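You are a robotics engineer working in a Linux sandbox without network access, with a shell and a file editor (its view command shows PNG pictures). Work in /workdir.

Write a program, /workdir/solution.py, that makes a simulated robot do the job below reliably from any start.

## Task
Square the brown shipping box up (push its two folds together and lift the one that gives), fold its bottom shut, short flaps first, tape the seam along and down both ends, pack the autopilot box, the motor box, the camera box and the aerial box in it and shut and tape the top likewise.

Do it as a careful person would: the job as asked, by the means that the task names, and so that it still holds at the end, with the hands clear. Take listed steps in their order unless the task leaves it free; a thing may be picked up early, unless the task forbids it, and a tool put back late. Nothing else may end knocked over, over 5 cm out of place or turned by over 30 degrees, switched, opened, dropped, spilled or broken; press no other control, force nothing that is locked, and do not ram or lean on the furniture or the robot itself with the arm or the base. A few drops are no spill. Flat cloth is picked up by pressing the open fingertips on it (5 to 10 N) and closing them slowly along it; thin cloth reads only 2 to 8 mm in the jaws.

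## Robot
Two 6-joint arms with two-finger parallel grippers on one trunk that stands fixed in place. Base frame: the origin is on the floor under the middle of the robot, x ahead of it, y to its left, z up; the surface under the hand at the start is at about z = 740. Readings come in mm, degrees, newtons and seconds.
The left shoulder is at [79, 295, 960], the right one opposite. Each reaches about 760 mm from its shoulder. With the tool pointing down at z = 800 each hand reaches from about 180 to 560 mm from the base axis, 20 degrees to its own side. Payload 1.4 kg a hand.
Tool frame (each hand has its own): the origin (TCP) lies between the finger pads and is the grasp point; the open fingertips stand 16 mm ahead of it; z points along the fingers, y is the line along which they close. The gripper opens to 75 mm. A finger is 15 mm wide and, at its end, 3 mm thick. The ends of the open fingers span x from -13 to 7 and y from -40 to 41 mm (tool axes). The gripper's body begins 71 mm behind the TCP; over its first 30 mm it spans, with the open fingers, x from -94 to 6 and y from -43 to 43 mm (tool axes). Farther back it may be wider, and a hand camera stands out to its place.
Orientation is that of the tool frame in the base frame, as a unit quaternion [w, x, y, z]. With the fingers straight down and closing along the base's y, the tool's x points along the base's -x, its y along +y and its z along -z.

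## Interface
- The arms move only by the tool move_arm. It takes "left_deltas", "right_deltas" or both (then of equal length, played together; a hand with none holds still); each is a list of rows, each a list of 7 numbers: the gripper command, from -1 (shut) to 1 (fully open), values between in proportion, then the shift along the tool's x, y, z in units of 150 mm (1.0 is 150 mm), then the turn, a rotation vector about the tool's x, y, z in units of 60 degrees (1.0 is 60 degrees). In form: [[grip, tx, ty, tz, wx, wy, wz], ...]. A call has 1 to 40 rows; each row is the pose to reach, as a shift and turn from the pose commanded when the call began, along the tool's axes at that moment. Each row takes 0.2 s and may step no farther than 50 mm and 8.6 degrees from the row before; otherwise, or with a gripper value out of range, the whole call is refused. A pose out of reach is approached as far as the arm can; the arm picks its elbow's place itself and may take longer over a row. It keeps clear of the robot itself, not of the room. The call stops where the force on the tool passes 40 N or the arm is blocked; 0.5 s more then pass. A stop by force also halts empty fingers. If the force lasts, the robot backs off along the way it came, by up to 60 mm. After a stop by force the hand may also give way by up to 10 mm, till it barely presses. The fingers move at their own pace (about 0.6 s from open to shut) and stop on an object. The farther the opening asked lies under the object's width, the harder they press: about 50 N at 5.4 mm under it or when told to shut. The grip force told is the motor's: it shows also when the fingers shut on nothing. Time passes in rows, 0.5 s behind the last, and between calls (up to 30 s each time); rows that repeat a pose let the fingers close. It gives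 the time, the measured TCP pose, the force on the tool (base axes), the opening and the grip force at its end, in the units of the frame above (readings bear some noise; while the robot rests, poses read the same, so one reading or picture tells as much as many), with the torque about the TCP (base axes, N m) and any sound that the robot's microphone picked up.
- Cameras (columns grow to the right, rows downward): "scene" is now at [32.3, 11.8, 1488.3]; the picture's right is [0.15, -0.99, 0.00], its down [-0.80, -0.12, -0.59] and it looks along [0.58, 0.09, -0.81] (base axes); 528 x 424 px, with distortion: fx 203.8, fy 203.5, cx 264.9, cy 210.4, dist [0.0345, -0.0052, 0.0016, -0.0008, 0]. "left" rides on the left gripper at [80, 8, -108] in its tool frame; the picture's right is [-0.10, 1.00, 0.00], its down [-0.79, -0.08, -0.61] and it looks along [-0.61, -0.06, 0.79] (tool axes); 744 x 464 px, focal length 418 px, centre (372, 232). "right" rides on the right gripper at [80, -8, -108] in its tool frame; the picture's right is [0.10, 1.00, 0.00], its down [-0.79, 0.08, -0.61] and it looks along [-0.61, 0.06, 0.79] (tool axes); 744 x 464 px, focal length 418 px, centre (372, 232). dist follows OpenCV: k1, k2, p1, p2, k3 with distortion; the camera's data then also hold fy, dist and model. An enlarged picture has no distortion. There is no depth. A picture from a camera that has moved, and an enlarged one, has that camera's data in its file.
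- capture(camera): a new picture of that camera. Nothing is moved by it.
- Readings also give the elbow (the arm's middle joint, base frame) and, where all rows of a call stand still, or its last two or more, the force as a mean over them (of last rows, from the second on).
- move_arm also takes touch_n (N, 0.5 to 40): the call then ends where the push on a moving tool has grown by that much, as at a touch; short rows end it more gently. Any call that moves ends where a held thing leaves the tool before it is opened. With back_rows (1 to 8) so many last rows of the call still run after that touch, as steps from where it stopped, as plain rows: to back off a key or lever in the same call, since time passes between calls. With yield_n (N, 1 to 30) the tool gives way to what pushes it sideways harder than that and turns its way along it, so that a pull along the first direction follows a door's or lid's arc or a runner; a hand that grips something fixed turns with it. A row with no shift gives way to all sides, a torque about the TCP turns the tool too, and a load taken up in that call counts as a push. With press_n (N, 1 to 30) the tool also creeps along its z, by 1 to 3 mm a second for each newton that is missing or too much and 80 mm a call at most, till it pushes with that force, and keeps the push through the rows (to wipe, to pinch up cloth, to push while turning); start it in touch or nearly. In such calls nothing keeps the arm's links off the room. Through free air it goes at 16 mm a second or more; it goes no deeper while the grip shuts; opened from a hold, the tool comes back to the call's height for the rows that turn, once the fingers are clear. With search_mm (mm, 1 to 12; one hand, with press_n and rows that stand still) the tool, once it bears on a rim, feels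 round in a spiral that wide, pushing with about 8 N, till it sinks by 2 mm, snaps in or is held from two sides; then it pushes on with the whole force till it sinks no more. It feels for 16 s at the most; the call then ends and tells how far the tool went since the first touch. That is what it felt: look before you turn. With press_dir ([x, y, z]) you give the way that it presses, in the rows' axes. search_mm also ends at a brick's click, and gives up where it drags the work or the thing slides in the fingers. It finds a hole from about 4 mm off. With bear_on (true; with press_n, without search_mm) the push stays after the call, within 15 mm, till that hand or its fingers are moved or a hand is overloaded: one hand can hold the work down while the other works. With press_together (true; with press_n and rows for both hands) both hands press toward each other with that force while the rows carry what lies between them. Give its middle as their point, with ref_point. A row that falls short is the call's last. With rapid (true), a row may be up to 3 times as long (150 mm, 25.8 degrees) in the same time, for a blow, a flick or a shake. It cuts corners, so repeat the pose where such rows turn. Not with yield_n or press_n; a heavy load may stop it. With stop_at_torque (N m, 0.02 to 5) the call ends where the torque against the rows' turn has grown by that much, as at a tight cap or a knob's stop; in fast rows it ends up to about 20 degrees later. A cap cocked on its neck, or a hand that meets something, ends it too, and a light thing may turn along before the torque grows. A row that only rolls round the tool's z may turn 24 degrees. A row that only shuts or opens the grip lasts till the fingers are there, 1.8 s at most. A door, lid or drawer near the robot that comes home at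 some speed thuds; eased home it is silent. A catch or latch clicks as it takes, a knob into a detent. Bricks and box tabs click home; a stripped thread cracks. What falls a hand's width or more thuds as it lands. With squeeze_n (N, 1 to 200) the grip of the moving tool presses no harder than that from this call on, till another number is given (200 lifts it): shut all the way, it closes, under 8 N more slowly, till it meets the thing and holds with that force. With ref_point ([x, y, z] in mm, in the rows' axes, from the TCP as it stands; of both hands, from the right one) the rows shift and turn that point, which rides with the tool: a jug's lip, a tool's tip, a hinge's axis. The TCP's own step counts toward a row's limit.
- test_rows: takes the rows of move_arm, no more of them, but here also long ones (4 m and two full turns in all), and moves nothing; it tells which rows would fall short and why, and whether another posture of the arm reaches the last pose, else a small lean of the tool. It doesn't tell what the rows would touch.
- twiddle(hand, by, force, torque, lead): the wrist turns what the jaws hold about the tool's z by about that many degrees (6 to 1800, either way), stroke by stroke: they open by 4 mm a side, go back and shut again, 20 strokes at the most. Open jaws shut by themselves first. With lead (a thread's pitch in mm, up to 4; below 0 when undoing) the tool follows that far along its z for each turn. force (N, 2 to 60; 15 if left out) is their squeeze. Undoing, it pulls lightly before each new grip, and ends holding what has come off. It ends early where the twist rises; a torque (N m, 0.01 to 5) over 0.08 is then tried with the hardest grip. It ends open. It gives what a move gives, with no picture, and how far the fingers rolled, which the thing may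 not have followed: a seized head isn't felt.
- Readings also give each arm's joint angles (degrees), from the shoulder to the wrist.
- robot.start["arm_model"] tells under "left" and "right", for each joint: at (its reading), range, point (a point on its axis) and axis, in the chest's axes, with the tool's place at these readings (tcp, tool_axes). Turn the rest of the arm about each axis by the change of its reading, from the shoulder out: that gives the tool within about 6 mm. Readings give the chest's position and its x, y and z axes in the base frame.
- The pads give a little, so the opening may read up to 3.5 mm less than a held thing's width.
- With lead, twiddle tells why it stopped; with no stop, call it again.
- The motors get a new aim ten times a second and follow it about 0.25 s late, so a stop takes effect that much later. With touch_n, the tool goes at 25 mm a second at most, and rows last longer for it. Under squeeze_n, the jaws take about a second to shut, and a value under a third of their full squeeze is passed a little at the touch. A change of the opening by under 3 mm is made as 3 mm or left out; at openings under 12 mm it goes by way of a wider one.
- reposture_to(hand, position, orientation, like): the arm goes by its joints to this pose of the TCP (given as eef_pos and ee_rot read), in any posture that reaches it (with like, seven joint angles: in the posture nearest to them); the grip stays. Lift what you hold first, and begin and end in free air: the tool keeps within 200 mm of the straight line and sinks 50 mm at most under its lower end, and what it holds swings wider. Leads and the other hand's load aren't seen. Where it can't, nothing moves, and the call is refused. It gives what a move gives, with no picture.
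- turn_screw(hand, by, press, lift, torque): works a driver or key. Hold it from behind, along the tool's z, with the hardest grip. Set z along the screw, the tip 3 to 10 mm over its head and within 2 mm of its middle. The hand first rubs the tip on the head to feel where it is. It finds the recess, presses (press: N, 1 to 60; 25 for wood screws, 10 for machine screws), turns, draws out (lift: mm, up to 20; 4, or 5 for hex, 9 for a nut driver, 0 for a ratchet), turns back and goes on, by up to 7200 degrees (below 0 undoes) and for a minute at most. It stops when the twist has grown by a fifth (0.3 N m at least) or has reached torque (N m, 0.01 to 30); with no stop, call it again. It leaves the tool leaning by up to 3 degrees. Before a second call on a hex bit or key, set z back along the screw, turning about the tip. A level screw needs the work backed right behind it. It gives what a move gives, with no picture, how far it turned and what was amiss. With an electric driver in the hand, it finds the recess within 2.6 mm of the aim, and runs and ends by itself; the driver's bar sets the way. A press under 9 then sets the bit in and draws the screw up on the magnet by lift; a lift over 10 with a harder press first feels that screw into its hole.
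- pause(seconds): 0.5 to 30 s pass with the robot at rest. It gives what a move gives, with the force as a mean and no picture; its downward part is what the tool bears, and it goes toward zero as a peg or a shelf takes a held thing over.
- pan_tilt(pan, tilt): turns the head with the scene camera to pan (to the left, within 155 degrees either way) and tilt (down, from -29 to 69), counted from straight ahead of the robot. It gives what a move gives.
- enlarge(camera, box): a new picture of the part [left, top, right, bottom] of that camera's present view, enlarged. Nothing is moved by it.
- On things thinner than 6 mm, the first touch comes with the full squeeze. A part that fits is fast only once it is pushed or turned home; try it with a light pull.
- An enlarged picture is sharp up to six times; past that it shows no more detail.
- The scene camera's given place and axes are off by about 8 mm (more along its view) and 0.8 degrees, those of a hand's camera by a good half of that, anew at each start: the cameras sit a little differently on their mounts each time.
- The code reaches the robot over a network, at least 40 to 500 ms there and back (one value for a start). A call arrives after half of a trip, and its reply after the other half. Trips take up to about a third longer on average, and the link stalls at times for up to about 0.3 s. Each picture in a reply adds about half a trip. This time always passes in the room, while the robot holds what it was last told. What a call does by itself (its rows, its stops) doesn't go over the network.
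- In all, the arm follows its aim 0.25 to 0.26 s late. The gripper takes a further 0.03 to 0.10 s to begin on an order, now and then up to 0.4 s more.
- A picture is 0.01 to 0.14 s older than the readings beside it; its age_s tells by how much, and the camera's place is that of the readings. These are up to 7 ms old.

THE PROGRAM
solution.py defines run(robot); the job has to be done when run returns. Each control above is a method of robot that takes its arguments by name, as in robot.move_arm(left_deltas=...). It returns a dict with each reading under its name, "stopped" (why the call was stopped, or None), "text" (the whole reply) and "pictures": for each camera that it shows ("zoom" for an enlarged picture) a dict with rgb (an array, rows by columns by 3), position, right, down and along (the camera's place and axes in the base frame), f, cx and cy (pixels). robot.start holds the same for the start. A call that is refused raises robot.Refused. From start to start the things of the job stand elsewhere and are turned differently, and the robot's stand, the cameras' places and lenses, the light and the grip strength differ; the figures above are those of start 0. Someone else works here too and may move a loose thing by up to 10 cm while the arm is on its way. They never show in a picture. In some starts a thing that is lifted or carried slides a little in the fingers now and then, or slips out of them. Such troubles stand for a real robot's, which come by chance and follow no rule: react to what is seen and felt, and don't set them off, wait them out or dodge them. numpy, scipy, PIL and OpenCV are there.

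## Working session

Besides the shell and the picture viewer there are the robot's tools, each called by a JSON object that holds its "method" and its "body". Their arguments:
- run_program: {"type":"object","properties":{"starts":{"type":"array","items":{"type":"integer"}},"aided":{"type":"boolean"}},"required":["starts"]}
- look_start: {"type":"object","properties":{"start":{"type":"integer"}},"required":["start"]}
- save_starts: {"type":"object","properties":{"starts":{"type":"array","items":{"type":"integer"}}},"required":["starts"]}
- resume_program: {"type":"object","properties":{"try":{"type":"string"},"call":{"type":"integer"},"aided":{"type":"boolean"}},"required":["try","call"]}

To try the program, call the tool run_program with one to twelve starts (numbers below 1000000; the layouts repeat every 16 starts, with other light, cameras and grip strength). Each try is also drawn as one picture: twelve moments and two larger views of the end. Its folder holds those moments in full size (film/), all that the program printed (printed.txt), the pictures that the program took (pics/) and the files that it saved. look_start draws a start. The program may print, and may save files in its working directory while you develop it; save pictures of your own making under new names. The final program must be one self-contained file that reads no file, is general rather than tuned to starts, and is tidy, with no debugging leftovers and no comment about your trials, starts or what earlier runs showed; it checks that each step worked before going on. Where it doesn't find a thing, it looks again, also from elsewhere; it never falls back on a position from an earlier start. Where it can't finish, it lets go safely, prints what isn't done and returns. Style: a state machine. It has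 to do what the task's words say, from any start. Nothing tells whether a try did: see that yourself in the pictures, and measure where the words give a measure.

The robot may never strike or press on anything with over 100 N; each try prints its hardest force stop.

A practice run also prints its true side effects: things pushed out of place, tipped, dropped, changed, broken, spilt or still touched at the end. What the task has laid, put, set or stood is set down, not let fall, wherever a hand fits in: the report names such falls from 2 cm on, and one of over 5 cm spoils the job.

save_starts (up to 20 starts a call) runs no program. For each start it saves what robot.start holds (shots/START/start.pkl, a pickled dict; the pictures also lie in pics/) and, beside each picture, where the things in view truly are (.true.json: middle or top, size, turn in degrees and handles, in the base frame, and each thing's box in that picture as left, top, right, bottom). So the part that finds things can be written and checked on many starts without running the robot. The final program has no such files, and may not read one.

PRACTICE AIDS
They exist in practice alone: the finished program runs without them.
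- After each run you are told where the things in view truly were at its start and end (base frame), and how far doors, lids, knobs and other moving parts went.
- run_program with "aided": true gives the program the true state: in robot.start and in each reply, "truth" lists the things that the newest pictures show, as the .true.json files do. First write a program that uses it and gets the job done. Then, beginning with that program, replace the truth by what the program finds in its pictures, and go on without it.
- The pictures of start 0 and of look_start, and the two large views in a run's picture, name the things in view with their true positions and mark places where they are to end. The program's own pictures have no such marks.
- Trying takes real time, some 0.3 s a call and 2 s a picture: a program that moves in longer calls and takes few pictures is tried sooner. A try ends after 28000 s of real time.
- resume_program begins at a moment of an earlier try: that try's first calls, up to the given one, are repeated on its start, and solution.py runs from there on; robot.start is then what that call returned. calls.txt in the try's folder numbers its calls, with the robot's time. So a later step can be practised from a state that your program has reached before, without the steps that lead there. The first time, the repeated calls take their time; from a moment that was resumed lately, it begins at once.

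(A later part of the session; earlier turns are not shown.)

```bash
cd /workdir && ls && ls bak | tail -20 && wc -l src/*.py && cat dev/build.sh
```

```text
__pycache__
bak
dev
mont.png
pics
runs
shots
solution.py
src
start0
solution_091.py
src_0020
src_0045
src_0110
src_0200
src_2115
   505 src/a_arm.py
   323 src/b_eye.py
   562 src/c_job.py
   547 src/d_job.py
    82 src/e_main.py
  2019 total
#!/bin/bash
# build.sh final | build.sh "{'stand':0}" [TRY:CALL[:STATE] ...]
cd /workdir
cat src/*.py > solution.py
if [ "$1" = final ]; then sed -i -E '/^ *(log|snap)\(/d' solution.py; else
  echo "STOP_AT = ${1:-{\}}" >> solution.py; shift
  echo "RESUME = []" >> solution.py
  for a in "$@"; do IFS=: read t c s <<< "$a"; l=($(grep "^$c " runs/$t/state.txt | tail -1)); [ -z "${l[2]}" ] && echo NO STATE $a
    echo "RESUME += [('${l[0]}', '${s:-${l[1]}}', '${l[2]}')]" >> solution.py; done
  cat dev/z_dev.py >> solution.py
fi
python3 -m py_compile solution.py
```

```bash
cd /workdir && cp -r src bak/src_0300 && dev/build.sh "{'!':8}" && echo built && cat src/a_arm.py
```

```text
built
"""Squares up a flat shipping box, shuts and tapes its bottom, packs four small boxes and shuts and tapes its top."""
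import re
from collections import Counter
from contextlib import suppress
from copy import copy
from functools import partial
from itertools import islice, product

import cv2
import numpy as np
from scipy.optimize import least_squares
from scipy.spatial.transform import Rotation as Rot


class Trouble(Exception):
    """A step cannot be done as planned."""


class Moved(Trouble):
    """A thing is no longer where it was seen."""


# ---------------------------------------------------------------- geometry (mm, degrees, newtons)

UP = np.array([0.0, 0.0, 1.0])


def vec(*values):
    return np.array(values, float)


def unit(v):
    return np.asarray(v, float) / np.linalg.norm(v)


def sin(deg):
    return np.sin(np.radians(deg))


def cos(deg):
    return np.cos(np.radians(deg))


def rx(deg):
    return vec([1, 0, 0], [0, cos(deg), -sin(deg)], [0, sin(deg), cos(deg)])


def ry(deg):
    return vec([cos(deg), 0, sin(deg)], [0, 1, 0], [-sin(deg), 0, cos(deg)])


def rz(deg):
    return vec([cos(deg), -sin(deg), 0], [sin(deg), cos(deg), 0], [0, 0, 1])


def bearing(v):
    return np.degrees(np.arctan2(v[1], v[0]))


def wrap(deg, period=360):
    return (deg + period / 2) % period - period / 2


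def corners(xs, ys, zs):
    return np.array([(x, y, z) for x in xs for y in ys for z in zs], float)


def grid(xs, ys, z):
    return corners(xs, ys, (z,)).reshape(len(xs), len(ys), 3)


TABLE = 740.0
DOWN = np.diag([-1.0, 1.0, -1.0])


class Place:
    """Where a thing stands on the table and how it is turned."""

    def __init__(self, x, y, yaw):
        self.x, self.y, self.yaw = x, y, yaw
        self.p, self.R = vec(x, y, TABLE), rz(yaw)

    def at(self, *point):
        return self.p + self.R @ point

    def all(self, points):
        return self.p + points @ self.R.T

    def local(self, points):
        return (points - self.p) @ self.R

    def moved(self, u, v, turn=0.0):
        return Place(*self.at(u, v, 0)[:2], self.yaw + turn)

    def toward(self, other, share):
        return Place(*(self.p + (other.p - self.p) * share)[:2], self.yaw + wrap(other.yaw - self.yaw) * share)

    def near(self, other, mm, deg):
        return np.linalg.norm(self.p - other.p) < mm and abs(wrap(self.yaw - other.yaw)) < deg


class Block:
    """The room that solids (arrays of points) take up, as an upright cuboid turned like a place."""

    def __init__(self, place, solids):
        points = place.local(np.concatenate(solids))
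        self.place, self.low, self.high = place, points.min(axis=0), points.max(axis=0)

    def distance(self, points):
        local = self.place.local(points)
        return np.linalg.norm(np.maximum(np.maximum(self.low - local, local - self.high), 0), axis=-1)


def lean(heading, tilt, side=0.0):
    """A tool that points down, but by `tilt` toward the heading and by `side` to the left of it."""
    return rz(heading) @ rx(side) @ ry(-tilt) @ DOWN


# ---------------------------------------------------------------- the arms

LEFT, RIGHT = 1, -1
LIMITS = vec([-148, 173], [-88, 118], [2, 175], [-88, 88], [2, 178], [-118, 118])
STIFFNESS = vec(80, 80, 80, 10, 10, 10)
FRICTION = vec(0.23, 0.55, 0.38, 0.28, 0.32, 0.28)
MOST_BEND, MOST_GROWTH = 126.0, 27.0
FLANGE = vec([0, 0, 1], [0, 1, 0], [-1, 0, 0])
WRIST_TO_TCP = vec(44, 0, 166.3)
TIP, CORNER = vec(0, 0, 16), vec(7, 0, 16)
LENS = vec(80, 0, -108)
GRIPPER = vec([-46, 0, -100, 48], [-44, 0, -160, 44], [25, 0, -120, 28], [80, 0, -108, 29])
FINGER = vec([-3, 2, 10, 6], [-11, 7, -10, 12], [-22, 11, -33, 17], [-38, 14, -55, 22])


def arm_base(side):
    return vec(60, 300 * side, 960)


def forward(side, q):
    """The tool's position and axes at these joint angles, and the points and axes of the six joints."""
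    R0 = rz(-side * q[0])
    shoulder = arm_base(side) + R0 @ [20, 0, 0]
    elbow = shoulder + R0 @ ry(q[1]) @ [0, 0, 264]
    wrist = elbow + R0 @ ry(q[1] + q[2] - 90) @ [245, 0, 60]
    R3 = R0 @ ry(q[1] + q[2] + q[3] - 90)
    swivel = wrist + R3 @ [74, 0, 0]
    R = R3 @ rz(side * (q[4] - 90)) @ rx(-side * q[5]) @ FLANGE
    points = np.array([arm_base(side), shoulder, elbow, wrist, swivel, swivel])
    axes = np.array([-side * UP, R0[:, 1], R0[:, 1], R0[:, 1], side * R3[:, 2], -side * R[:, 2]])
    return swivel + R @ WRIST_TO_TCP, R, points, axes


def inverse(side, p, R):
    """The joint angles for a pose, and how much farther the arm could stretch."""
    w = p - R @ WRIST_TO_TCP - arm_base(side)
    L = rz(-bearing(w)) @ R @ FLANGE.T
    swivel = np.degrees(np.arcsin(np.clip(L[1, 0], -1, 1)))
    pitch = wrap(bearing((L[0, 0], -L[2, 0])) - 60) + 60
    M = rz(-swivel) @ ry(-pitch) @ L
    out, up = np.hypot(w[0], w[1]) - 20 - 74 * cos(pitch), w[2] + 74 * sin(pitch)
    a, b, span = 264.0, np.hypot(245, 60), np.hypot(out, up)
    d = np.clip(span, 15.0, a + b - 0.01)
    bend = 180 - np.degrees(np.arccos((a * a + b * b - d * d) / (2 * a * b)))
    q2 = bearing((up, out)) - np.degrees(np.arccos((a * a + d * d - b * b) / (2 * a * d)))
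    q3 = bend + bearing((245, 60))
    q = vec(-side * bearing(w), q2, q3, pitch - q2 - q3 + 90, 90 + side * swivel, -side * bearing(M[1:, 1]))
    return q, a + b - 2 - span


def plate_room(side, q):
    """How far the gripper, its camera and the wrist keep from the plate that carries the arms."""
    p, R, joints, _ = forward(side, q)
    parts = [(p + R @ LENS, 30), (p + R @ (-80, 0, -85), 46), (joints[3], 46), (joints[4], 34)]
    return min(np.hypot(max(c[0] - 165, 0), max(c[2] - 857, 0)) - r for c, r in parts)


class Aim:
    """A pose of a hand, its grip command, and the push that it gives there at a point of the tool."""

    def __init__(self, p=None, R=None, grip=None, push=(0, 0, 0), at=TIP):
        self.p, self.R, self.grip, self.push, self.at = p, R, grip, vec(*push), at

    def after(self, last):
        p, R, grip = (b if a is None else a for a, b in zip((self.p, self.R, self.grip), (last.p, last.R, last.grip)))
        return Aim(p, R, grip, self.push, self.at)

    def point(self):
        return self.p + self.R @ self.at

    def shifted(self, by, grip=None, push=(0, 0, 0)):
        return Aim(self.p + by, self.R, self.grip if grip is None else grip, push, self.at)

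    def back(self, mm, grip=None):
        return self.shifted(-mm * self.R[:, 2], grip)

    def wrench(self):
        return np.r_[self.push, np.cross(self.R @ self.at / 1000, self.push)]


SHUT = -1.0


def gap(mm):
    """The grip command for an opening."""
    return min(mm / 37.5 - 1, 1.0)


def point_aim(point, R, grip=SHUT, push=(0, 0, 0), at=TIP):
    return Aim(point - R @ at, R, grip, push, at)


class Hand:
    """What a hand reads and is told. Its aims are true poses: its joints read off by `zero`, its place by `offset`."""

    def __init__(self, name, side, reply):
        self.name, self.side = name, side
        self.zero, self.offset = np.zeros(6), np.zeros(3)
        self.bear()
        self.read(reply)
        self.rest(gap(self.width), self.reading)

    def bear(self, weight=0.0, at=(0, 0, 0), bulk=()):
        """Notes what the hand holds: its weight, where that acts, and balls (x, y, z, radius) round it."""
        self.weight, self.weight_at, self.bulk = weight, vec(*at), np.reshape(bulk, (-1, 4))

    def read(self, reply):
        w, x, y, z = reply[self.name + '_ee_rot']
        self.reading = vec(*reply[self.name + '_eef_pos']), Rot.from_quat([x, y, z, w]).as_matrix()
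        self.q = np.delete(vec(*reply[self.name + '_joint angles']), 2)
        self.width = reply[self.name + '_grip_width']
        self.p, self.R = self.pose(self.q)

    def adjust(self, zero, offset):
        q = self.joints(self.aim.p, self.aim.R)
        self.zero, self.offset = zero, offset
        (self.p, self.R), self.aim = self.pose(self.q), self.posed(q, self.aim.grip)

    def pose(self, q):
        p, R = forward(self.side, q + self.zero)[:2]
        return p + self.offset, R

    def rest(self, grip, sent):
        """Makes the hand aim where it is, given the pose that it was last sent to."""
        self.sent, self.aim = sent, Aim(self.p, self.R, grip)
        self.lead, self.bias, self.bend = np.zeros(6), np.zeros(6), 0.0

    def point(self, at=TIP):
        return self.p + self.R @ at

    def error(self):
        return self.point(self.aim.at) - self.aim.point()

    def joints(self, p, R):
        return inverse(self.side, p - self.offset, R)[0] - self.zero

    def margins(self, aim):
        """The margins of an aim to the joints' limits, to full stretch and to the plate. Below 0 it is out of reach."""
        q, stretch = inverse(self.side, aim.p - self.offset, aim.R)
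        q = q - self.zero
        return np.r_[q - LIMITS[:, 0], LIMITS[:, 1] - q, stretch / 5, plate_room(self.side, q)]

    def leeway(self, *aims):
        return min(self.margins(aim).min() for aim in aims)

    def reachable(self, aim):
        """The aim, with the tool leaning a little about its point if that brings it within reach."""
        def leant(turn):
            return point_aim(aim.point(), Rot.from_rotvec(np.radians(turn)).as_matrix() @ aim.R, aim.grip, aim.push, aim.at)

        if self.leeway(aim) > 1:
            return aim
        turn = least_squares(lambda t: np.r_[t, 10 * np.minimum(self.margins(leant(t)) - 1.5, 0)], np.zeros(3)).x
        return leant(turn) if np.linalg.norm(turn) < 20 else aim

    def azimuth(self, point):
        return bearing(point - arm_base(self.side))

    def posed(self, q, grip=None):
        return Aim(*self.pose(q), grip)

    def balls(self, aim):
        """Balls round the hand, its forearm and its load: their centres and radii."""
        finger = FINGER + (0, 18.75 * (1 + (self.aim.grip if aim.grip is None else aim.grip)), 0, 0)
        parts = np.r_[GRIPPER, finger, finger * (1, -1, 1, 1), self.bulk]
        elbow, wrist, swivel = forward(self.side, self.joints(aim.p, aim.R) + self.zero)[2][2:5] + self.offset
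        arm = [swivel, wrist, wrist + (elbow - wrist) / 3, wrist + (elbow - wrist) / 1.5]
        return np.r_[aim.p + parts[:, :3] @ aim.R.T, arm], np.r_[parts[:, 3], 42, 45, 42, 42]

    def room(self, aim, blocks, others=()):
        """How far the hand keeps from the table, from each block, and from each other set of balls."""
        centres, radii = self.balls(aim)
        gaps = [centres[:, 2] - TABLE] + [block.distance(centres) for block in blocks]
        gaps += [np.min(np.linalg.norm(centres[:, None] - c, axis=2) - r, axis=1) for c, r in others]
        return np.min(np.array(gaps) - radii, axis=1)

    def route(self, aim, blocks, others):
        """Three aims between which the joints can swing to an aim, raising the arm as far as things in the way need."""
        q0, q1 = self.joints(self.aim.p, self.aim.R), self.joints(aim.p, aim.R)
        need = np.minimum(20, np.minimum(self.room(self.aim, blocks, others), self.room(aim, blocks, others)) - 3)
        least, best = min(self.leeway(self.aim), 0.0) - 0.4, (-np.inf, None)
        raises = [vec(0, -up, fold, 0, 0, 0) for up, fold in ((0, 0), (10, 0), (22, 0), (22, 14), (38, 0), (45, 22))]
        for a, b in sorted(product(raises, raises), key=lambda pair: np.abs(pair).sum()):
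            stops = [q0, q0 + a, q1 + b, q1]
            way = [q for u, v in zip(stops, stops[1:]) for q in np.linspace(u, v, int(np.abs(v - u).max() / 5) + 2)]
            aims = [self.posed(q, aim.grip) for q in way]
            if self.leeway(*aims) > least and all(np.allclose(self.joints(m.p, m.R), q, atol=1) for m, q in zip(aims, way)):
                spare = min(np.min(self.room(m, blocks, others) - need) for m in aims)
                best = max(best, (spare, stops), key=lambda b: b[0])
                if spare >= 0:
                    break
        if best[0] < -18:
            raise Trouble('the %s hand finds no way to %s' % (self.name, np.round(aim.p)))
        return [self.posed(best[1][1]), self.posed(best[1][2], aim.grip), aim]

    def way(self, start, end, swing=False):
        """The pose at each share of a leg: on a straight line, or with the joints turning evenly."""
        if swing:
            q0, q1 = self.joints(start.p, start.R), self.joints(end.p, end.R)
            return lambda share: self.pose(q0 + (q1 - q0) * share)
        turn = Rot.from_matrix(start.R.T @ end.R).as_rotvec()
        a, b = start.p + start.R @ end.at, end.point()

        def straight(share):
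            R = start.R @ Rot.from_rotvec(turn * share).as_matrix()
            return a + (b - a) * share - R @ end.at, R
        return straight

    def command(self, q, wrench):
        """The pose to ask for, and how far off it lies, for the soft joints to give (most of) a wrench at q."""
        p, R, points, axes = forward(self.side, q + self.zero)
        unbent, room = forward(self.side, q)[0], min(plate_room(self.side, q) / 2, 16)
        for share in np.arange(1.0, 0.0, -0.03):
            force = share * wrench[:3] + UP * self.weight
            torque = share * wrench[3:] + np.cross(R @ self.weight_at / 1000, UP) * self.weight
            load = np.sum(axes * (torque + np.cross((p - points) / 1000, force)), axis=1)
            asked = np.clip(q + np.degrees(load / STIFFNESS) + self.lead + self.bias, LIMITS[:, 0] + 0.3, LIMITS[:, 1] - 0.3)
            asked[2] = max(asked[2], 20.0)
            pose = forward(self.side, asked)[:2]
            bend = np.linalg.norm(pose[0] - unbent)
            if bend < min(MOST_BEND, 34 + 5.1 * np.linalg.norm(force)) and plate_room(self.side, asked) > room:
                break
        return pose + (bend,)

    def correct(self, gain=0.8, most=6.0):
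        """Adds what the hand still lacks of its aim to its command, up to a push of about `most` newtons."""
        bias = self.bias + gain * (self.joints(self.aim.p, self.aim.R) - self.q)
        self.bias = bias / max(1.0, np.max(np.abs(bias) / (most * vec(0.3, 0.3, 0.3, 1.2, 1.0, 0.6))))


def rows_needed(poses, step):
    """How many rows a list of evenly spaced poses takes."""
    pace = max(max(np.linalg.norm(b[0] - a[0]) / step, np.degrees(Rot.from_matrix(a[1].T @ b[1]).magnitude()) / 7.5)
               for a, b in zip(poses, poses[1:]))
    return max(1, int(np.ceil((len(poses) - 1) * pace)))


FELL_SHORT = re.compile(r'(left|right) hand out of reach.*?row (\d+).*?short by ([\d.]+) mm')


class Leg:
    """A stretch of motion: aims by hand, its least number of rows, its longest step, and whether the joints swing."""

    def __init__(self, aims, rows=1, step=40.0, swing=False):
        self.aims, self.rows, self.step, self.swing = aims, rows, step, swing


class Rig:
    """Moves the two soft arms, feeding forward the forces, loads and joint friction that would bend them off."""

    def __init__(self, robot):
        self.robot, self.heard, self.snaps, self.stopped = robot, '', 0, None
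        self.hands = Hand('left', LEFT, robot.start), Hand('right', RIGHT, robot.start)

    def go(self, *legs, **options):
        """Plays legs (a bare dict of aims is a plain leg). Tells whether they ran without a stop."""
        legs = [leg if isinstance(leg, Leg) else Leg(leg) for leg in legs]
        used = [h for h in self.hands if any(h in leg.aims for leg in legs)]
        now, plan = {h: h.aim for h in used}, {h: [] for h in used}
        for leg in legs:
            to = {h: h.reachable(leg.aims[h].after(now[h])) if h in leg.aims else now[h] for h in used}
            ways = {h: h.way(now[h], to[h], leg.swing) for h in used}
            n = max([leg.rows] + [int(np.linalg.norm(to[h].push - now[h].push) / 4 + 0.99) for h in used] +
                    [rows_needed([way(s) for s in np.linspace(0, 1, 9)], leg.step) for way in ways.values()])
            for h in used:
                least = min(h.leeway(now[h]), 0.0) - 0.5
                for s in np.arange(1, n + 1) / n:
                    aim = h.reachable(Aim(*ways[h](s), at=to[h].at))
                    if h.leeway(aim) < least:
                        raise Trouble('the %s hand cannot reach %s' % (h.name, np.round(aim.p)))
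                    wrench = now[h].wrench() * (1 - s) + to[h].wrench() * s
                    grip = now[h].grip if leg.swing and s < 0.5 else to[h].grip
                    plan[h].append((h.joints(aim.p, aim.R), wrench, grip, leg.swing and h in leg.aims))
            now = to
        rows = {h: self.commands(h, plan[h]) for h in used}
        for h in used:
            h.aim = now[h]
        return self.send(rows, options)

    def do(self, *legs, **options):
        if not self.go(*legs, **options):
            raise Trouble('a move was stopped: %s' % self.stopped)
        for h in self.hands:
            if np.linalg.norm(h.error()) > 42:
                raise Trouble('the %s hand is held up' % h.name)

    def travel(self, aims, blocks):
        """Takes hands through free air to their aims: together, or in turn where they would meet."""
        routes = {}
        for h, aim in aims.items():
            others = [o.balls(a) for o in self.hands if o is not h for a in (o.aim, aims.get(o, o.aim))]
            routes[h] = [h.aim] + h.route(h.reachable(aim), blocks, others)
        for group in [[h] for h in aims] if len(aims) > 1 and self.meet(routes) else [list(aims)]:
            legs = [Leg({h: routes[h][k + 1] for h in group}, swing=True) for k in range(3)
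                    if any(np.linalg.norm(routes[h][k + 1].p - routes[h][k].p) > 0.5 for h in group)]
            self.do(*legs or [{h: aims[h] for h in group}])

    def meet(self, routes):
        """Whether the hands would come too near each other on these routes."""
        gaps = []
        for k, share in product(range(3), np.linspace(0, 1, 9)):
            left, right = (Aim(*h.way(*routes[h][k:k + 2], True)(share), 1.0) for h in self.hands)
            gaps.append(self.hands[0].room(left, [], [self.hands[1].balls(right)])[1])
        return min(gaps) < min(25, gaps[0] - 3, gaps[-1] - 3)

    @staticmethod
    def commands(h, plan):
        rows, last = [], h.joints(h.aim.p, h.aim.R)
        for q, wrench, grip, afresh in plan:
            h.lead, last = np.clip(h.lead + q - last, -FRICTION, FRICTION), q
            h.bias = h.bias * (0.6 if afresh else 1.0)
            rows.append(h.command(q, wrench) + (grip,))
        return rows

    @staticmethod
    def at_once(rows):
        """How many rows make a call: a push that grows much within one would be taken for a blocked arm."""
        count = 40
        for h in rows[0]:
            bends = vec(h.bend, *(row[h][2] for row in rows))
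            count = min(count, *np.flatnonzero(bends - np.minimum.accumulate(bends) > MOST_GROWTH) - 1, 40)
        return max(count, 1)

    def send(self, rows, options):
        """Sends rows, parting those that step too far. After a stop the hands aim where they are."""
        fine, last, self.heard = [], {h: h.sent for h in rows}, ''
        for row in zip(*rows.values()):
            row = dict(zip(rows, row))
            n = max(rows_needed([last[h], row[h]], 46.0) for h in rows)
            ways = {h: h.way(Aim(*last[h]), Aim(*row[h][:2], at=np.zeros(3))) for h in rows}
            fine += [{h: ways[h](k / n) + row[h][2:] for h in rows} for k in range(1, n + 1)]
            last = {h: row[h][:2] for h in rows}
        while fine:
            part, deltas = fine[:self.at_once(fine)], {}
            for h in rows:
                p0, R0 = h.sent
                deltas[h.name + '_deltas'] = [
                    np.r_[grip, R0.T @ (p - p0) / 150, np.degrees(Rot.from_matrix(R0.T @ R).as_rotvec()) / 60].tolist()
                    for p, R, _, grip in (row[h] for row in part)]
            reply = self.note(self.robot.move_arm(**deltas, **options))
            if self.stopped:
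                for h in self.hands:
                    h.rest(part[0][h][3] if h in rows else h.aim.grip, h.reading)
                return False
            short = {hand: (int(row), float(mm)) for hand, row, mm in FELL_SHORT.findall(reply['text'])}
            count = min([len(part)] + [row for row, _ in short.values()])
            for h in rows:
                (p, R, h.bend, grip), before = part[count - 1][h], part[count - 2][h][0] if count > 1 else h.sent[0]
                lacking = short.get(h.name, (0, 0.0))[1]
                h.sent = p + (before - p) * lacking / max(np.linalg.norm(before - p), lacking, 1e-6), R
                if any(mm > 8 for _, mm in short.values()):
                    h.rest(grip, h.sent)
                    self.stopped = 'it would meet the robot'
            if self.stopped:
                return False
            fine = fine[count:]
        return True

    def note(self, reply):
        for h in self.hands:
            h.read(reply)
        self.stopped = reply['stopped']
        heard = ' '.join(line for line in reply['text'].splitlines() if line.startswith('heard'))
        self.heard, self.snaps = self.heard + heard, self.snaps + ('snap' in heard)
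        return reply

    def resync(self, h):
        """Sends a free hand to its aim by an absolute order if it is far off: a stop leaves its command unknown."""
        if np.linalg.norm(h.error()) > 7 or Rot.from_matrix(h.R.T @ h.aim.R).magnitude() > np.radians(1.8):
            h.bias = np.zeros(6)
            p, R, _ = h.command(h.joints(h.aim.p, h.aim.R), np.zeros(6))
            with suppress(self.robot.Refused):
                self.note(self.robot.reposture_to(hand=h.name, position=p.tolist(), like=np.insert(h.q, 2, 0).tolist(),
                                                  orientation=np.roll(Rot.from_matrix(R).as_quat(), 1).tolist()))
                h.sent = p, R

    def wait(self, seconds):
        self.note(self.robot.pause(seconds=seconds))

    def settle(self, *hands, within=2.0, tries=3):
        """Brings free hands onto their aims."""
        for _ in range(tries):
            off = [h for h in hands if np.linalg.norm(h.error()) > within]
            for h in off:
                h.correct()
            if off:
                self.go({h: h.aim for h in off})
```

```bash
cd /workdir && sed -n 1,290p src/c_job.py
```

```text
# ---------------------------------------------------------------- the job

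HEAD = -12, 57
WORKSPACE = corners((200, 760), (-760, 480), (TABLE,))
PARKED = {LEFT: vec(-62, -10, 110, 70, 90, 0), RIGHT: vec(-85, -10, 110, 70, 90, 0)}
ASIDE = {LEFT: vec(-25, -8, 104, 66, 90, 0), RIGHT: vec(-25, -8, 104, 66, 90, 0)}
# Where the fingertips are shown to the scene camera (x, y, z), and how (heading, tilt, roll).
SHOWN = ((420, 110, 970, -90, 40, -90), (420, 200, 830, -90, 40, -90), (330, 400, 900, -30, 60, -90),
         (510, 110, 830, -60, 60, -90), (330, 110, 900, -60, 75, -90), (420, 300, 970, -30, 90, 0),
         (330, 110, 970, -90, 60, 0), (510, 110, 900, -90, 60, 0))
PLATE = Block(Place(0, 0, 0), [corners((0, 172), (-400, 400), (TABLE, 857))])
STANDING = Place(418, -25, -90)
SURE, LIKELY = 0.7, 0.58
GENTLE, FIRM, PINNING = 16, 200, 7.0
GUN_REST = Place(460, -480, 55).moved(*-HANDLE[:2])
# The jaws in the axes of the gun: as it is taken for taping, as it then hangs in them, and as it can be carried.
TAKEN, HUNG = lean(0, 12) @ rz(180), lean(0, 17) @ rz(180)
CARRYING = lean(0, 25), lean(0, 31), lean(0, 37), TAKEN
# The roller's push, how far the upright gun gives way to it, and the length of tape that one rip unwinds.
ROLLING, GIVE, RIP = 8.5, 10.0, 18.6
RIM = {'bottom': WALL + FLAP, 'top': WALL + CARD}
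# Where each small box goes (along and across the big one), how the tool tilts and leans, and where along it it is held.
PACKING = {'autopilot': (-54, 40, -10, 17, 33), 'motor': (-20, -42, -1, -16, 13),
           'camera': (64, -44, 22, -17, -20), 'aerial': (58, 46, 19, 15, -20)}


def crease(angle):
    """The moment (N mm) that holds a short flap at an angle."""
    return np.interp(angle, [0, 22, 60, 95, 160], [50, 140, 210, 220, 240])


class Stretch:
    """A way of the roller over a face of the box, counted from the middle of its top, and the gun's pitch along it."""

    def __init__(self, start, ahead, inward, length, pitches, force=ROLLING, beside=(-8, 8, -16, 16, -24, 24)):
        self.start, self.ahead, self.inward = vec(*start), vec(*ahead), vec(*inward)
        self.length, self.pitches, self.force, self.beside = length, pitches, force, beside

    def spot(self, along, off=0.0):
        pitch = np.interp(along, (self.length / 2, self.length), self.pitches)
        return self.start + along * self.ahead - off * self.inward, pitch


BRINK = Stretch((85, -55, 12), (-1, 0, 0), -UP, 10, (85, 85))
FAR_WALL = Stretch((125.5, 0, -46), UP, (-1, 0, 0), 38, (85, 85), beside=(8, 16, -8, 24, -16, 32, -24, 40))
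SEAM = Stretch((103, 0, 12), (-1, -0.05, 0), -UP, 215, (85, 30))
NEAR_WALL = Stretch((-116, -12, -13), -UP, (1, 0, 0), 33, (32, 36), force=7.0)


class Grasp:
    """How the jaws sit on a small box, in that box's axes."""

    def __init__(self, item, turn, tilt, side=0.0, along=0.0):
        self.R = lean(turn, tilt, side)
        self.width = item.form[1]
        self.point = rz(turn) @ (along, 0, max(item.form[2] - 10.0, 22.0))
        self.wide, self.way_out = gap(self.width + 32), UP * 50

    def aim(self, place, grip):
        return Aim(place.at(*self.point), place.R @ self.R, grip)

    def above(self, place, grip):
        return self.aim(place, grip).shifted(place.R @ self.way_out)

    def toppling(self, item, side):
        """The grasp as a standing box leans to one side and is about to fall flat, in the axes that it will have then."""
        grasp, (length, width, height) = copy(self), item.form
        axes, roll = rz(90 * (height > length)), rx(52 * side)
        grasp.R, grasp.wide, grasp.way_out = axes @ roll @ self.R, gap(width + 16), axes @ (0, -45 * side, 25)
        grasp.point = axes @ (roll @ (self.point + (0, side * width / 2, 0)) + (0, side * height / 2, 5))
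        return grasp

    def holds(self, hand):
        return self.width - 10 < hand.width < self.width + 5

    def bulk(self, item):
        radius = min(item.form) / 2
        spots = corners(*((radius - size / 2, size / 2 - radius) for size in item.form)) + UP * item.form[2] / 2
        return np.c_[(spots - self.point) @ self.R, np.full(len(spots), radius + 3)]


class Job:
    """The state machine: each state does one step, checks it, and names the next state."""

    def __init__(self, robot):
        self.rig = Rig(robot)
        self.left, self.right = self.hands = self.rig.hands
        self.eye = Eye(robot, self.hands)
        self.box = Thing('shipping box', 'brown', tube, (2.0, FLAP))
        self.gun = Thing('tape gun', 'orange', gun)
        self.loose = [small_box(name) for name in ITEMS]
        self.end, self.stretch, self.whole = 'bottom', None, False
        self.roller = self.pin = None
        self.force = self.drift = self.steer = self.yielded = self.rolled = self.ripped_at = self.rips = 0
        self.decoys = self.ground = self.station = self.packing = self.taping = self.gun_home = None
        self.held = self.grasp = self.gun_jaws = None

    # ------------------------------------------------------------ moving about and looking

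    def blocks(self, *but):
        things = [t for t in [self.box, self.gun] + self.loose if t.place and t not in but and t is not self.held]
        return [thing.block() for thing in things]

    def travel(self, aims, *but):
        self.rig.travel(aims, self.blocks(*but))

    @staticmethod
    def choose(options, moves):
        """The first option whose moves (aims by hand) are well within reach, else the one that is most nearly so."""
        return max(options, key=lambda option: min(4, *(h.leeway(aim) for aims in moves(option) for h, aim in aims.items())))

    def withdraw(self, hands, postures):
        self.travel({h: h.posed(postures[h.side]) for h in hands})
        for h in hands:
            self.rig.resync(h)

    def stand_aside(self, *hands):
        self.withdraw(hands or self.hands, ASIDE)

    def park(self, *hands):
        self.withdraw(hands or self.hands, PARKED)

    def look_for(self, thing, points, margin):
        """A picture in which the tape gun and other things whose colours would mislead are blanked out."""
        view = self.eye.look(points, margin)
        if self.gun.place and self.gun is not thing and self.gun is not self.held:
            view.hide(self.gun.solids(), 10)
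        if self.decoys and thing in (self.box, self.gun):
            view.hide(self.decoys, 3)
        return view

    def glance(self, thing, loose=(), lead=-1.0, least=SURE):
        """Looks for a thing round its last place, and notes a place that suits it well, and better by `lead`."""
        last = thing.place
        view = self.look_for(thing, np.concatenate(thing.solids()), 115)
        fit = view.find(thing, [last] + self.seeds(thing, view) if thing.doubt else [last], loose)
        if not thing.doubt and (fit[0] < 0.8 or not fit[1].near(last, 20, 12)):
            other = view.find(thing, self.seeds(thing, view), loose)
            fit = other if other[0] > fit[0] + 0.06 else fit
        found = fit[0] >= max(least, view.agreement(view.votes(thing.colour, view.scale(last.p)), thing.solids()) + lead)
        if found:
            self.note(thing, *fit[1:])
        return found

    @staticmethod
    def seeds(thing, view):
        """Places from which to fit a thing: on each patch of its colour, turned every way."""
        middle = np.concatenate(thing.solids(Place(0, 0, 0))).mean(axis=0)
        spots = view.blobs(thing.colour, middle[2], 8000 if thing.colour == 'brown' else 150)[:3]
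        return [Place(*spot[:2], yaw).moved(*-middle[:2]) for spot in spots for yaw in range(0, max(thing.period, 180), 45)]

    @staticmethod
    def note(thing, place, form):
        last = thing.place or place
        if thing.shape is tube and form[1] == FLAP:
            if abs(wrap(place.yaw - last.yaw)) > 90:
                place, form = place.moved(0, 0, 180), (180 - form[0], FLAP)
            if form[0] > 135:
                place, form = place.moved(WIDTH * cos(form[0]), 0), (180 - form[0], FLAP)
        thing.form, thing.misses = form, thing.misses * place.near(last, 15, 360)
        thing.place = Place(place.x, place.y, last.yaw + wrap(place.yaw - last.yaw, thing.period))

    def search(self, thing, view, loose=()):
        """Looks for a thing in a picture of the whole table, and then closely."""
        seeds = self.seeds(thing, view)
        for least, seed in product((SURE, LIKELY), seeds[::max(thing.period, 180) // 45]):
            near = [s for s in seeds if s.near(seed, 250 if thing is self.box else 120, 360)]
            self.note(thing, *view.find(thing, near, loose)[1:])
            if self.glance(thing, loose, least=least):
                return True
        return False

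    def locate(self, thing, loose=()):
        """Finds a thing anew: near its last place, else all over the table with the arms out of the way."""
        if not (thing.place and self.glance(thing, loose)):
            self.park()
            if not self.search(thing, self.look_for(thing, WORKSPACE, 0), loose):
                raise Trouble('the %s is not to be seen' % thing.name)
        thing.doubt = ()
        return thing.place

    def find_box(self, loose=()):
        self.stand_aside()
        return self.locate(self.box, loose)

    def recognise(self, *outlines):
        """Gives the shipping box that of these outlines (shape, form) which suits it best, and finds its place."""
        self.stand_aside()
        view, fits = self.look_for(self.box, np.concatenate(self.box.solids()), 150), []
        for shape, form in outlines:
            box = Thing(self.box.name, 'brown', shape, form)
            box.place = self.box.place
            seeds = [seed for seed in self.seeds(box, view) if abs(wrap(seed.yaw - box.place.yaw)) < 50]
            fits.append((view.find(box, seeds + [box.place]), box))
        log('   outlines', [round(f[0][0], 2) for f in fits])
        fit, self.box = max(fits, key=lambda pair: pair[0][0] - (abs(wrap(pair[0][1].yaw - pair[1].place.yaw, 180)) > 45) / 5)
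        self.note(self.box, *fit[1:])
        self.locate(self.box, (8, 0) if self.box.shape is tube else ())

    def approach(self, thing, aims):
        """Takes hands next to a thing, and makes sure that it has not been moved meanwhile."""
        self.travel(aims)
        was = thing.place
        if self.glance(thing, lead=0.1) and not thing.place.near(was, 18, 8):
            raise Moved('the %s has been moved' % thing.name)
        thing.place = was

    def sight(self, item):
        """Where a small box lies, going by the camera of the left hand over it as well."""
        agreement, place, _ = self.eye.from_hand(self.left).find(item, [item.place])
        item.misses, item.doubt = item.misses + 1, item.forms
        if agreement < 0.6 or not place.near(item.place, 24, 360):
            raise Moved('the %s box is no longer where it was' % item.name)
        return item.place.toward(place, 0.6 * place.near(item.place, 24, 14))

    def sight_held(self, item, grasp):
        """How far the small box in the left hand is off its aim, as the scene camera sees it."""
        aim = self.left.aim
        solid = aim.p + (item.solids(Place(0, 0, 0))[0] - UP * TABLE - grasp.point) @ grasp.R @ aim.R.T
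        middle = Place(*solid.mean(axis=0)[:2], 0)
        held = Thing(item.name, item.colour, lambda place: [solid + place.p - middle.p])
        agreement, place, _ = self.look_for(item, solid, 70).find(held, [middle])
        log('   held', round(agreement, 2), place.p - middle.p, DEV['truth'].get(item.name + ' box', {}).get('centre', 0) - solid.mean(axis=0))
        return (place.p - middle.p) * (agreement > 0.6 and place.near(middle, 35, 360))

    def on_table(self, place, length, width):
        """The share of a rectangle that lies on bare table, or on things that will have gone."""
        spots = corners(np.linspace(-length / 2, length / 2, 9), np.linspace(-width / 2, width / 2, 9), (0,))
        cells = np.int32((place.all(spots)[:, :2] + (0, 1000)) / 5)
        return self.ground[tuple(np.clip(cells, 0, np.array(self.ground.shape) - 1).T)].mean()

    # ------------------------------------------------------------ getting ready

    def calibrate(self):
        """Shows the fingertips to the scene camera, to learn the errors of its place and of the arms' joints."""
        self.eye.turn(*HEAD)
        sightings = []
        unknown = [Block(Place(0, 0, 0), [corners((x, 900), (-900, 900), (TABLE, TABLE + z))]) for x, z in ((150, 62), (575, 230))]
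        for x, y, z, heading, tilt, roll in SHOWN:
            self.rig.travel({h: point_aim(vec(x, y * h.side - 40, z), lean(heading * h.side, tilt) @ rz(roll * h.side))
                             for h in self.hands}, unknown)
            for h in self.hands:
                view = self.eye.look(h.point(), 130)
                pixel = view.fingertip(h)
                if pixel is not None:
                    sightings.append((view, h, h.q, pixel))
        self.eye.calibrate(sightings)
        return 'survey'

    def survey(self):
        """Finds every thing and the free table, and chooses where to work."""
        self.park()
        self.locate(self.gun)
        view = self.look_for(self.box, WORKSPACE, 0)
        for thing in [self.box] + self.loose:
            if not self.search(thing, view):
                self.locate(thing)
        self.tell_ends()
        self.gun_home = self.gun.place
        cells = grid(range(0, 1000, 5), range(-1000, 1000, 5), TABLE)
        ground = view.sample(view.any('beige'), cells) > 0.5
        things = cv2.dilate(view.cover([s for t in [self.box] + self.loose for s in t.solids()]), np.ones((9, 9), np.uint8))
        self.ground = cv2.medianBlur((ground | (view.sample(things, cells) > 0.5)).astype(np.uint8), 5)
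        self.decoys = view.patches(view.any('brown', 'orange') & ~view.hidden & (things == 0))
        x = max((458, 468, 448), key=lambda x: round(self.on_table(Place(x, -125, -90), 400, 284), 2))
        self.station = Place(x, -50, -90)
        self.taping = {'bottom': Place(min(x, 460), -50, -34), 'top': Place(min(x, 460), -115, -36)}
        self.packing = max(Place(390, 15, -90), Place(398, 22, -90), key=lambda place: self.on_table(place, 227, 157))
        return 'clear'

    def tell_ends(self):
        """The slots between the flat box's upper flaps lie nearer to its left fold, which tells its ends apart."""
        view = self.eye.look(self.box.solids()[0], 20)

        def darkness(place):
            light = view.sample(view.light, place.all(grid(range(15, 66), np.r_[-112:-65, 65:112], 7)))
            return np.mean(np.median(light, axis=0) - light.min(axis=0))

        self.box.place = max(self.box.place, self.box.place.moved(WIDTH, 0, 180), key=darkness)

    # ------------------------------------------------------------ carrying the small boxes

    def lane(self):
        """The room that the shipping box and the hands round it will need."""
        steps = [self.box.place.moved(75, 0).toward(self.station.moved(75, 0), s).moved(-75, 0) for s in np.linspace(0, 1, 7)]
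        work = Block(Place(0, 0, 0), [corners((150, 600), (-330, 150), (TABLE, TABLE + 250))])
        return [work] + [self.box.block(place) for place in steps]
```

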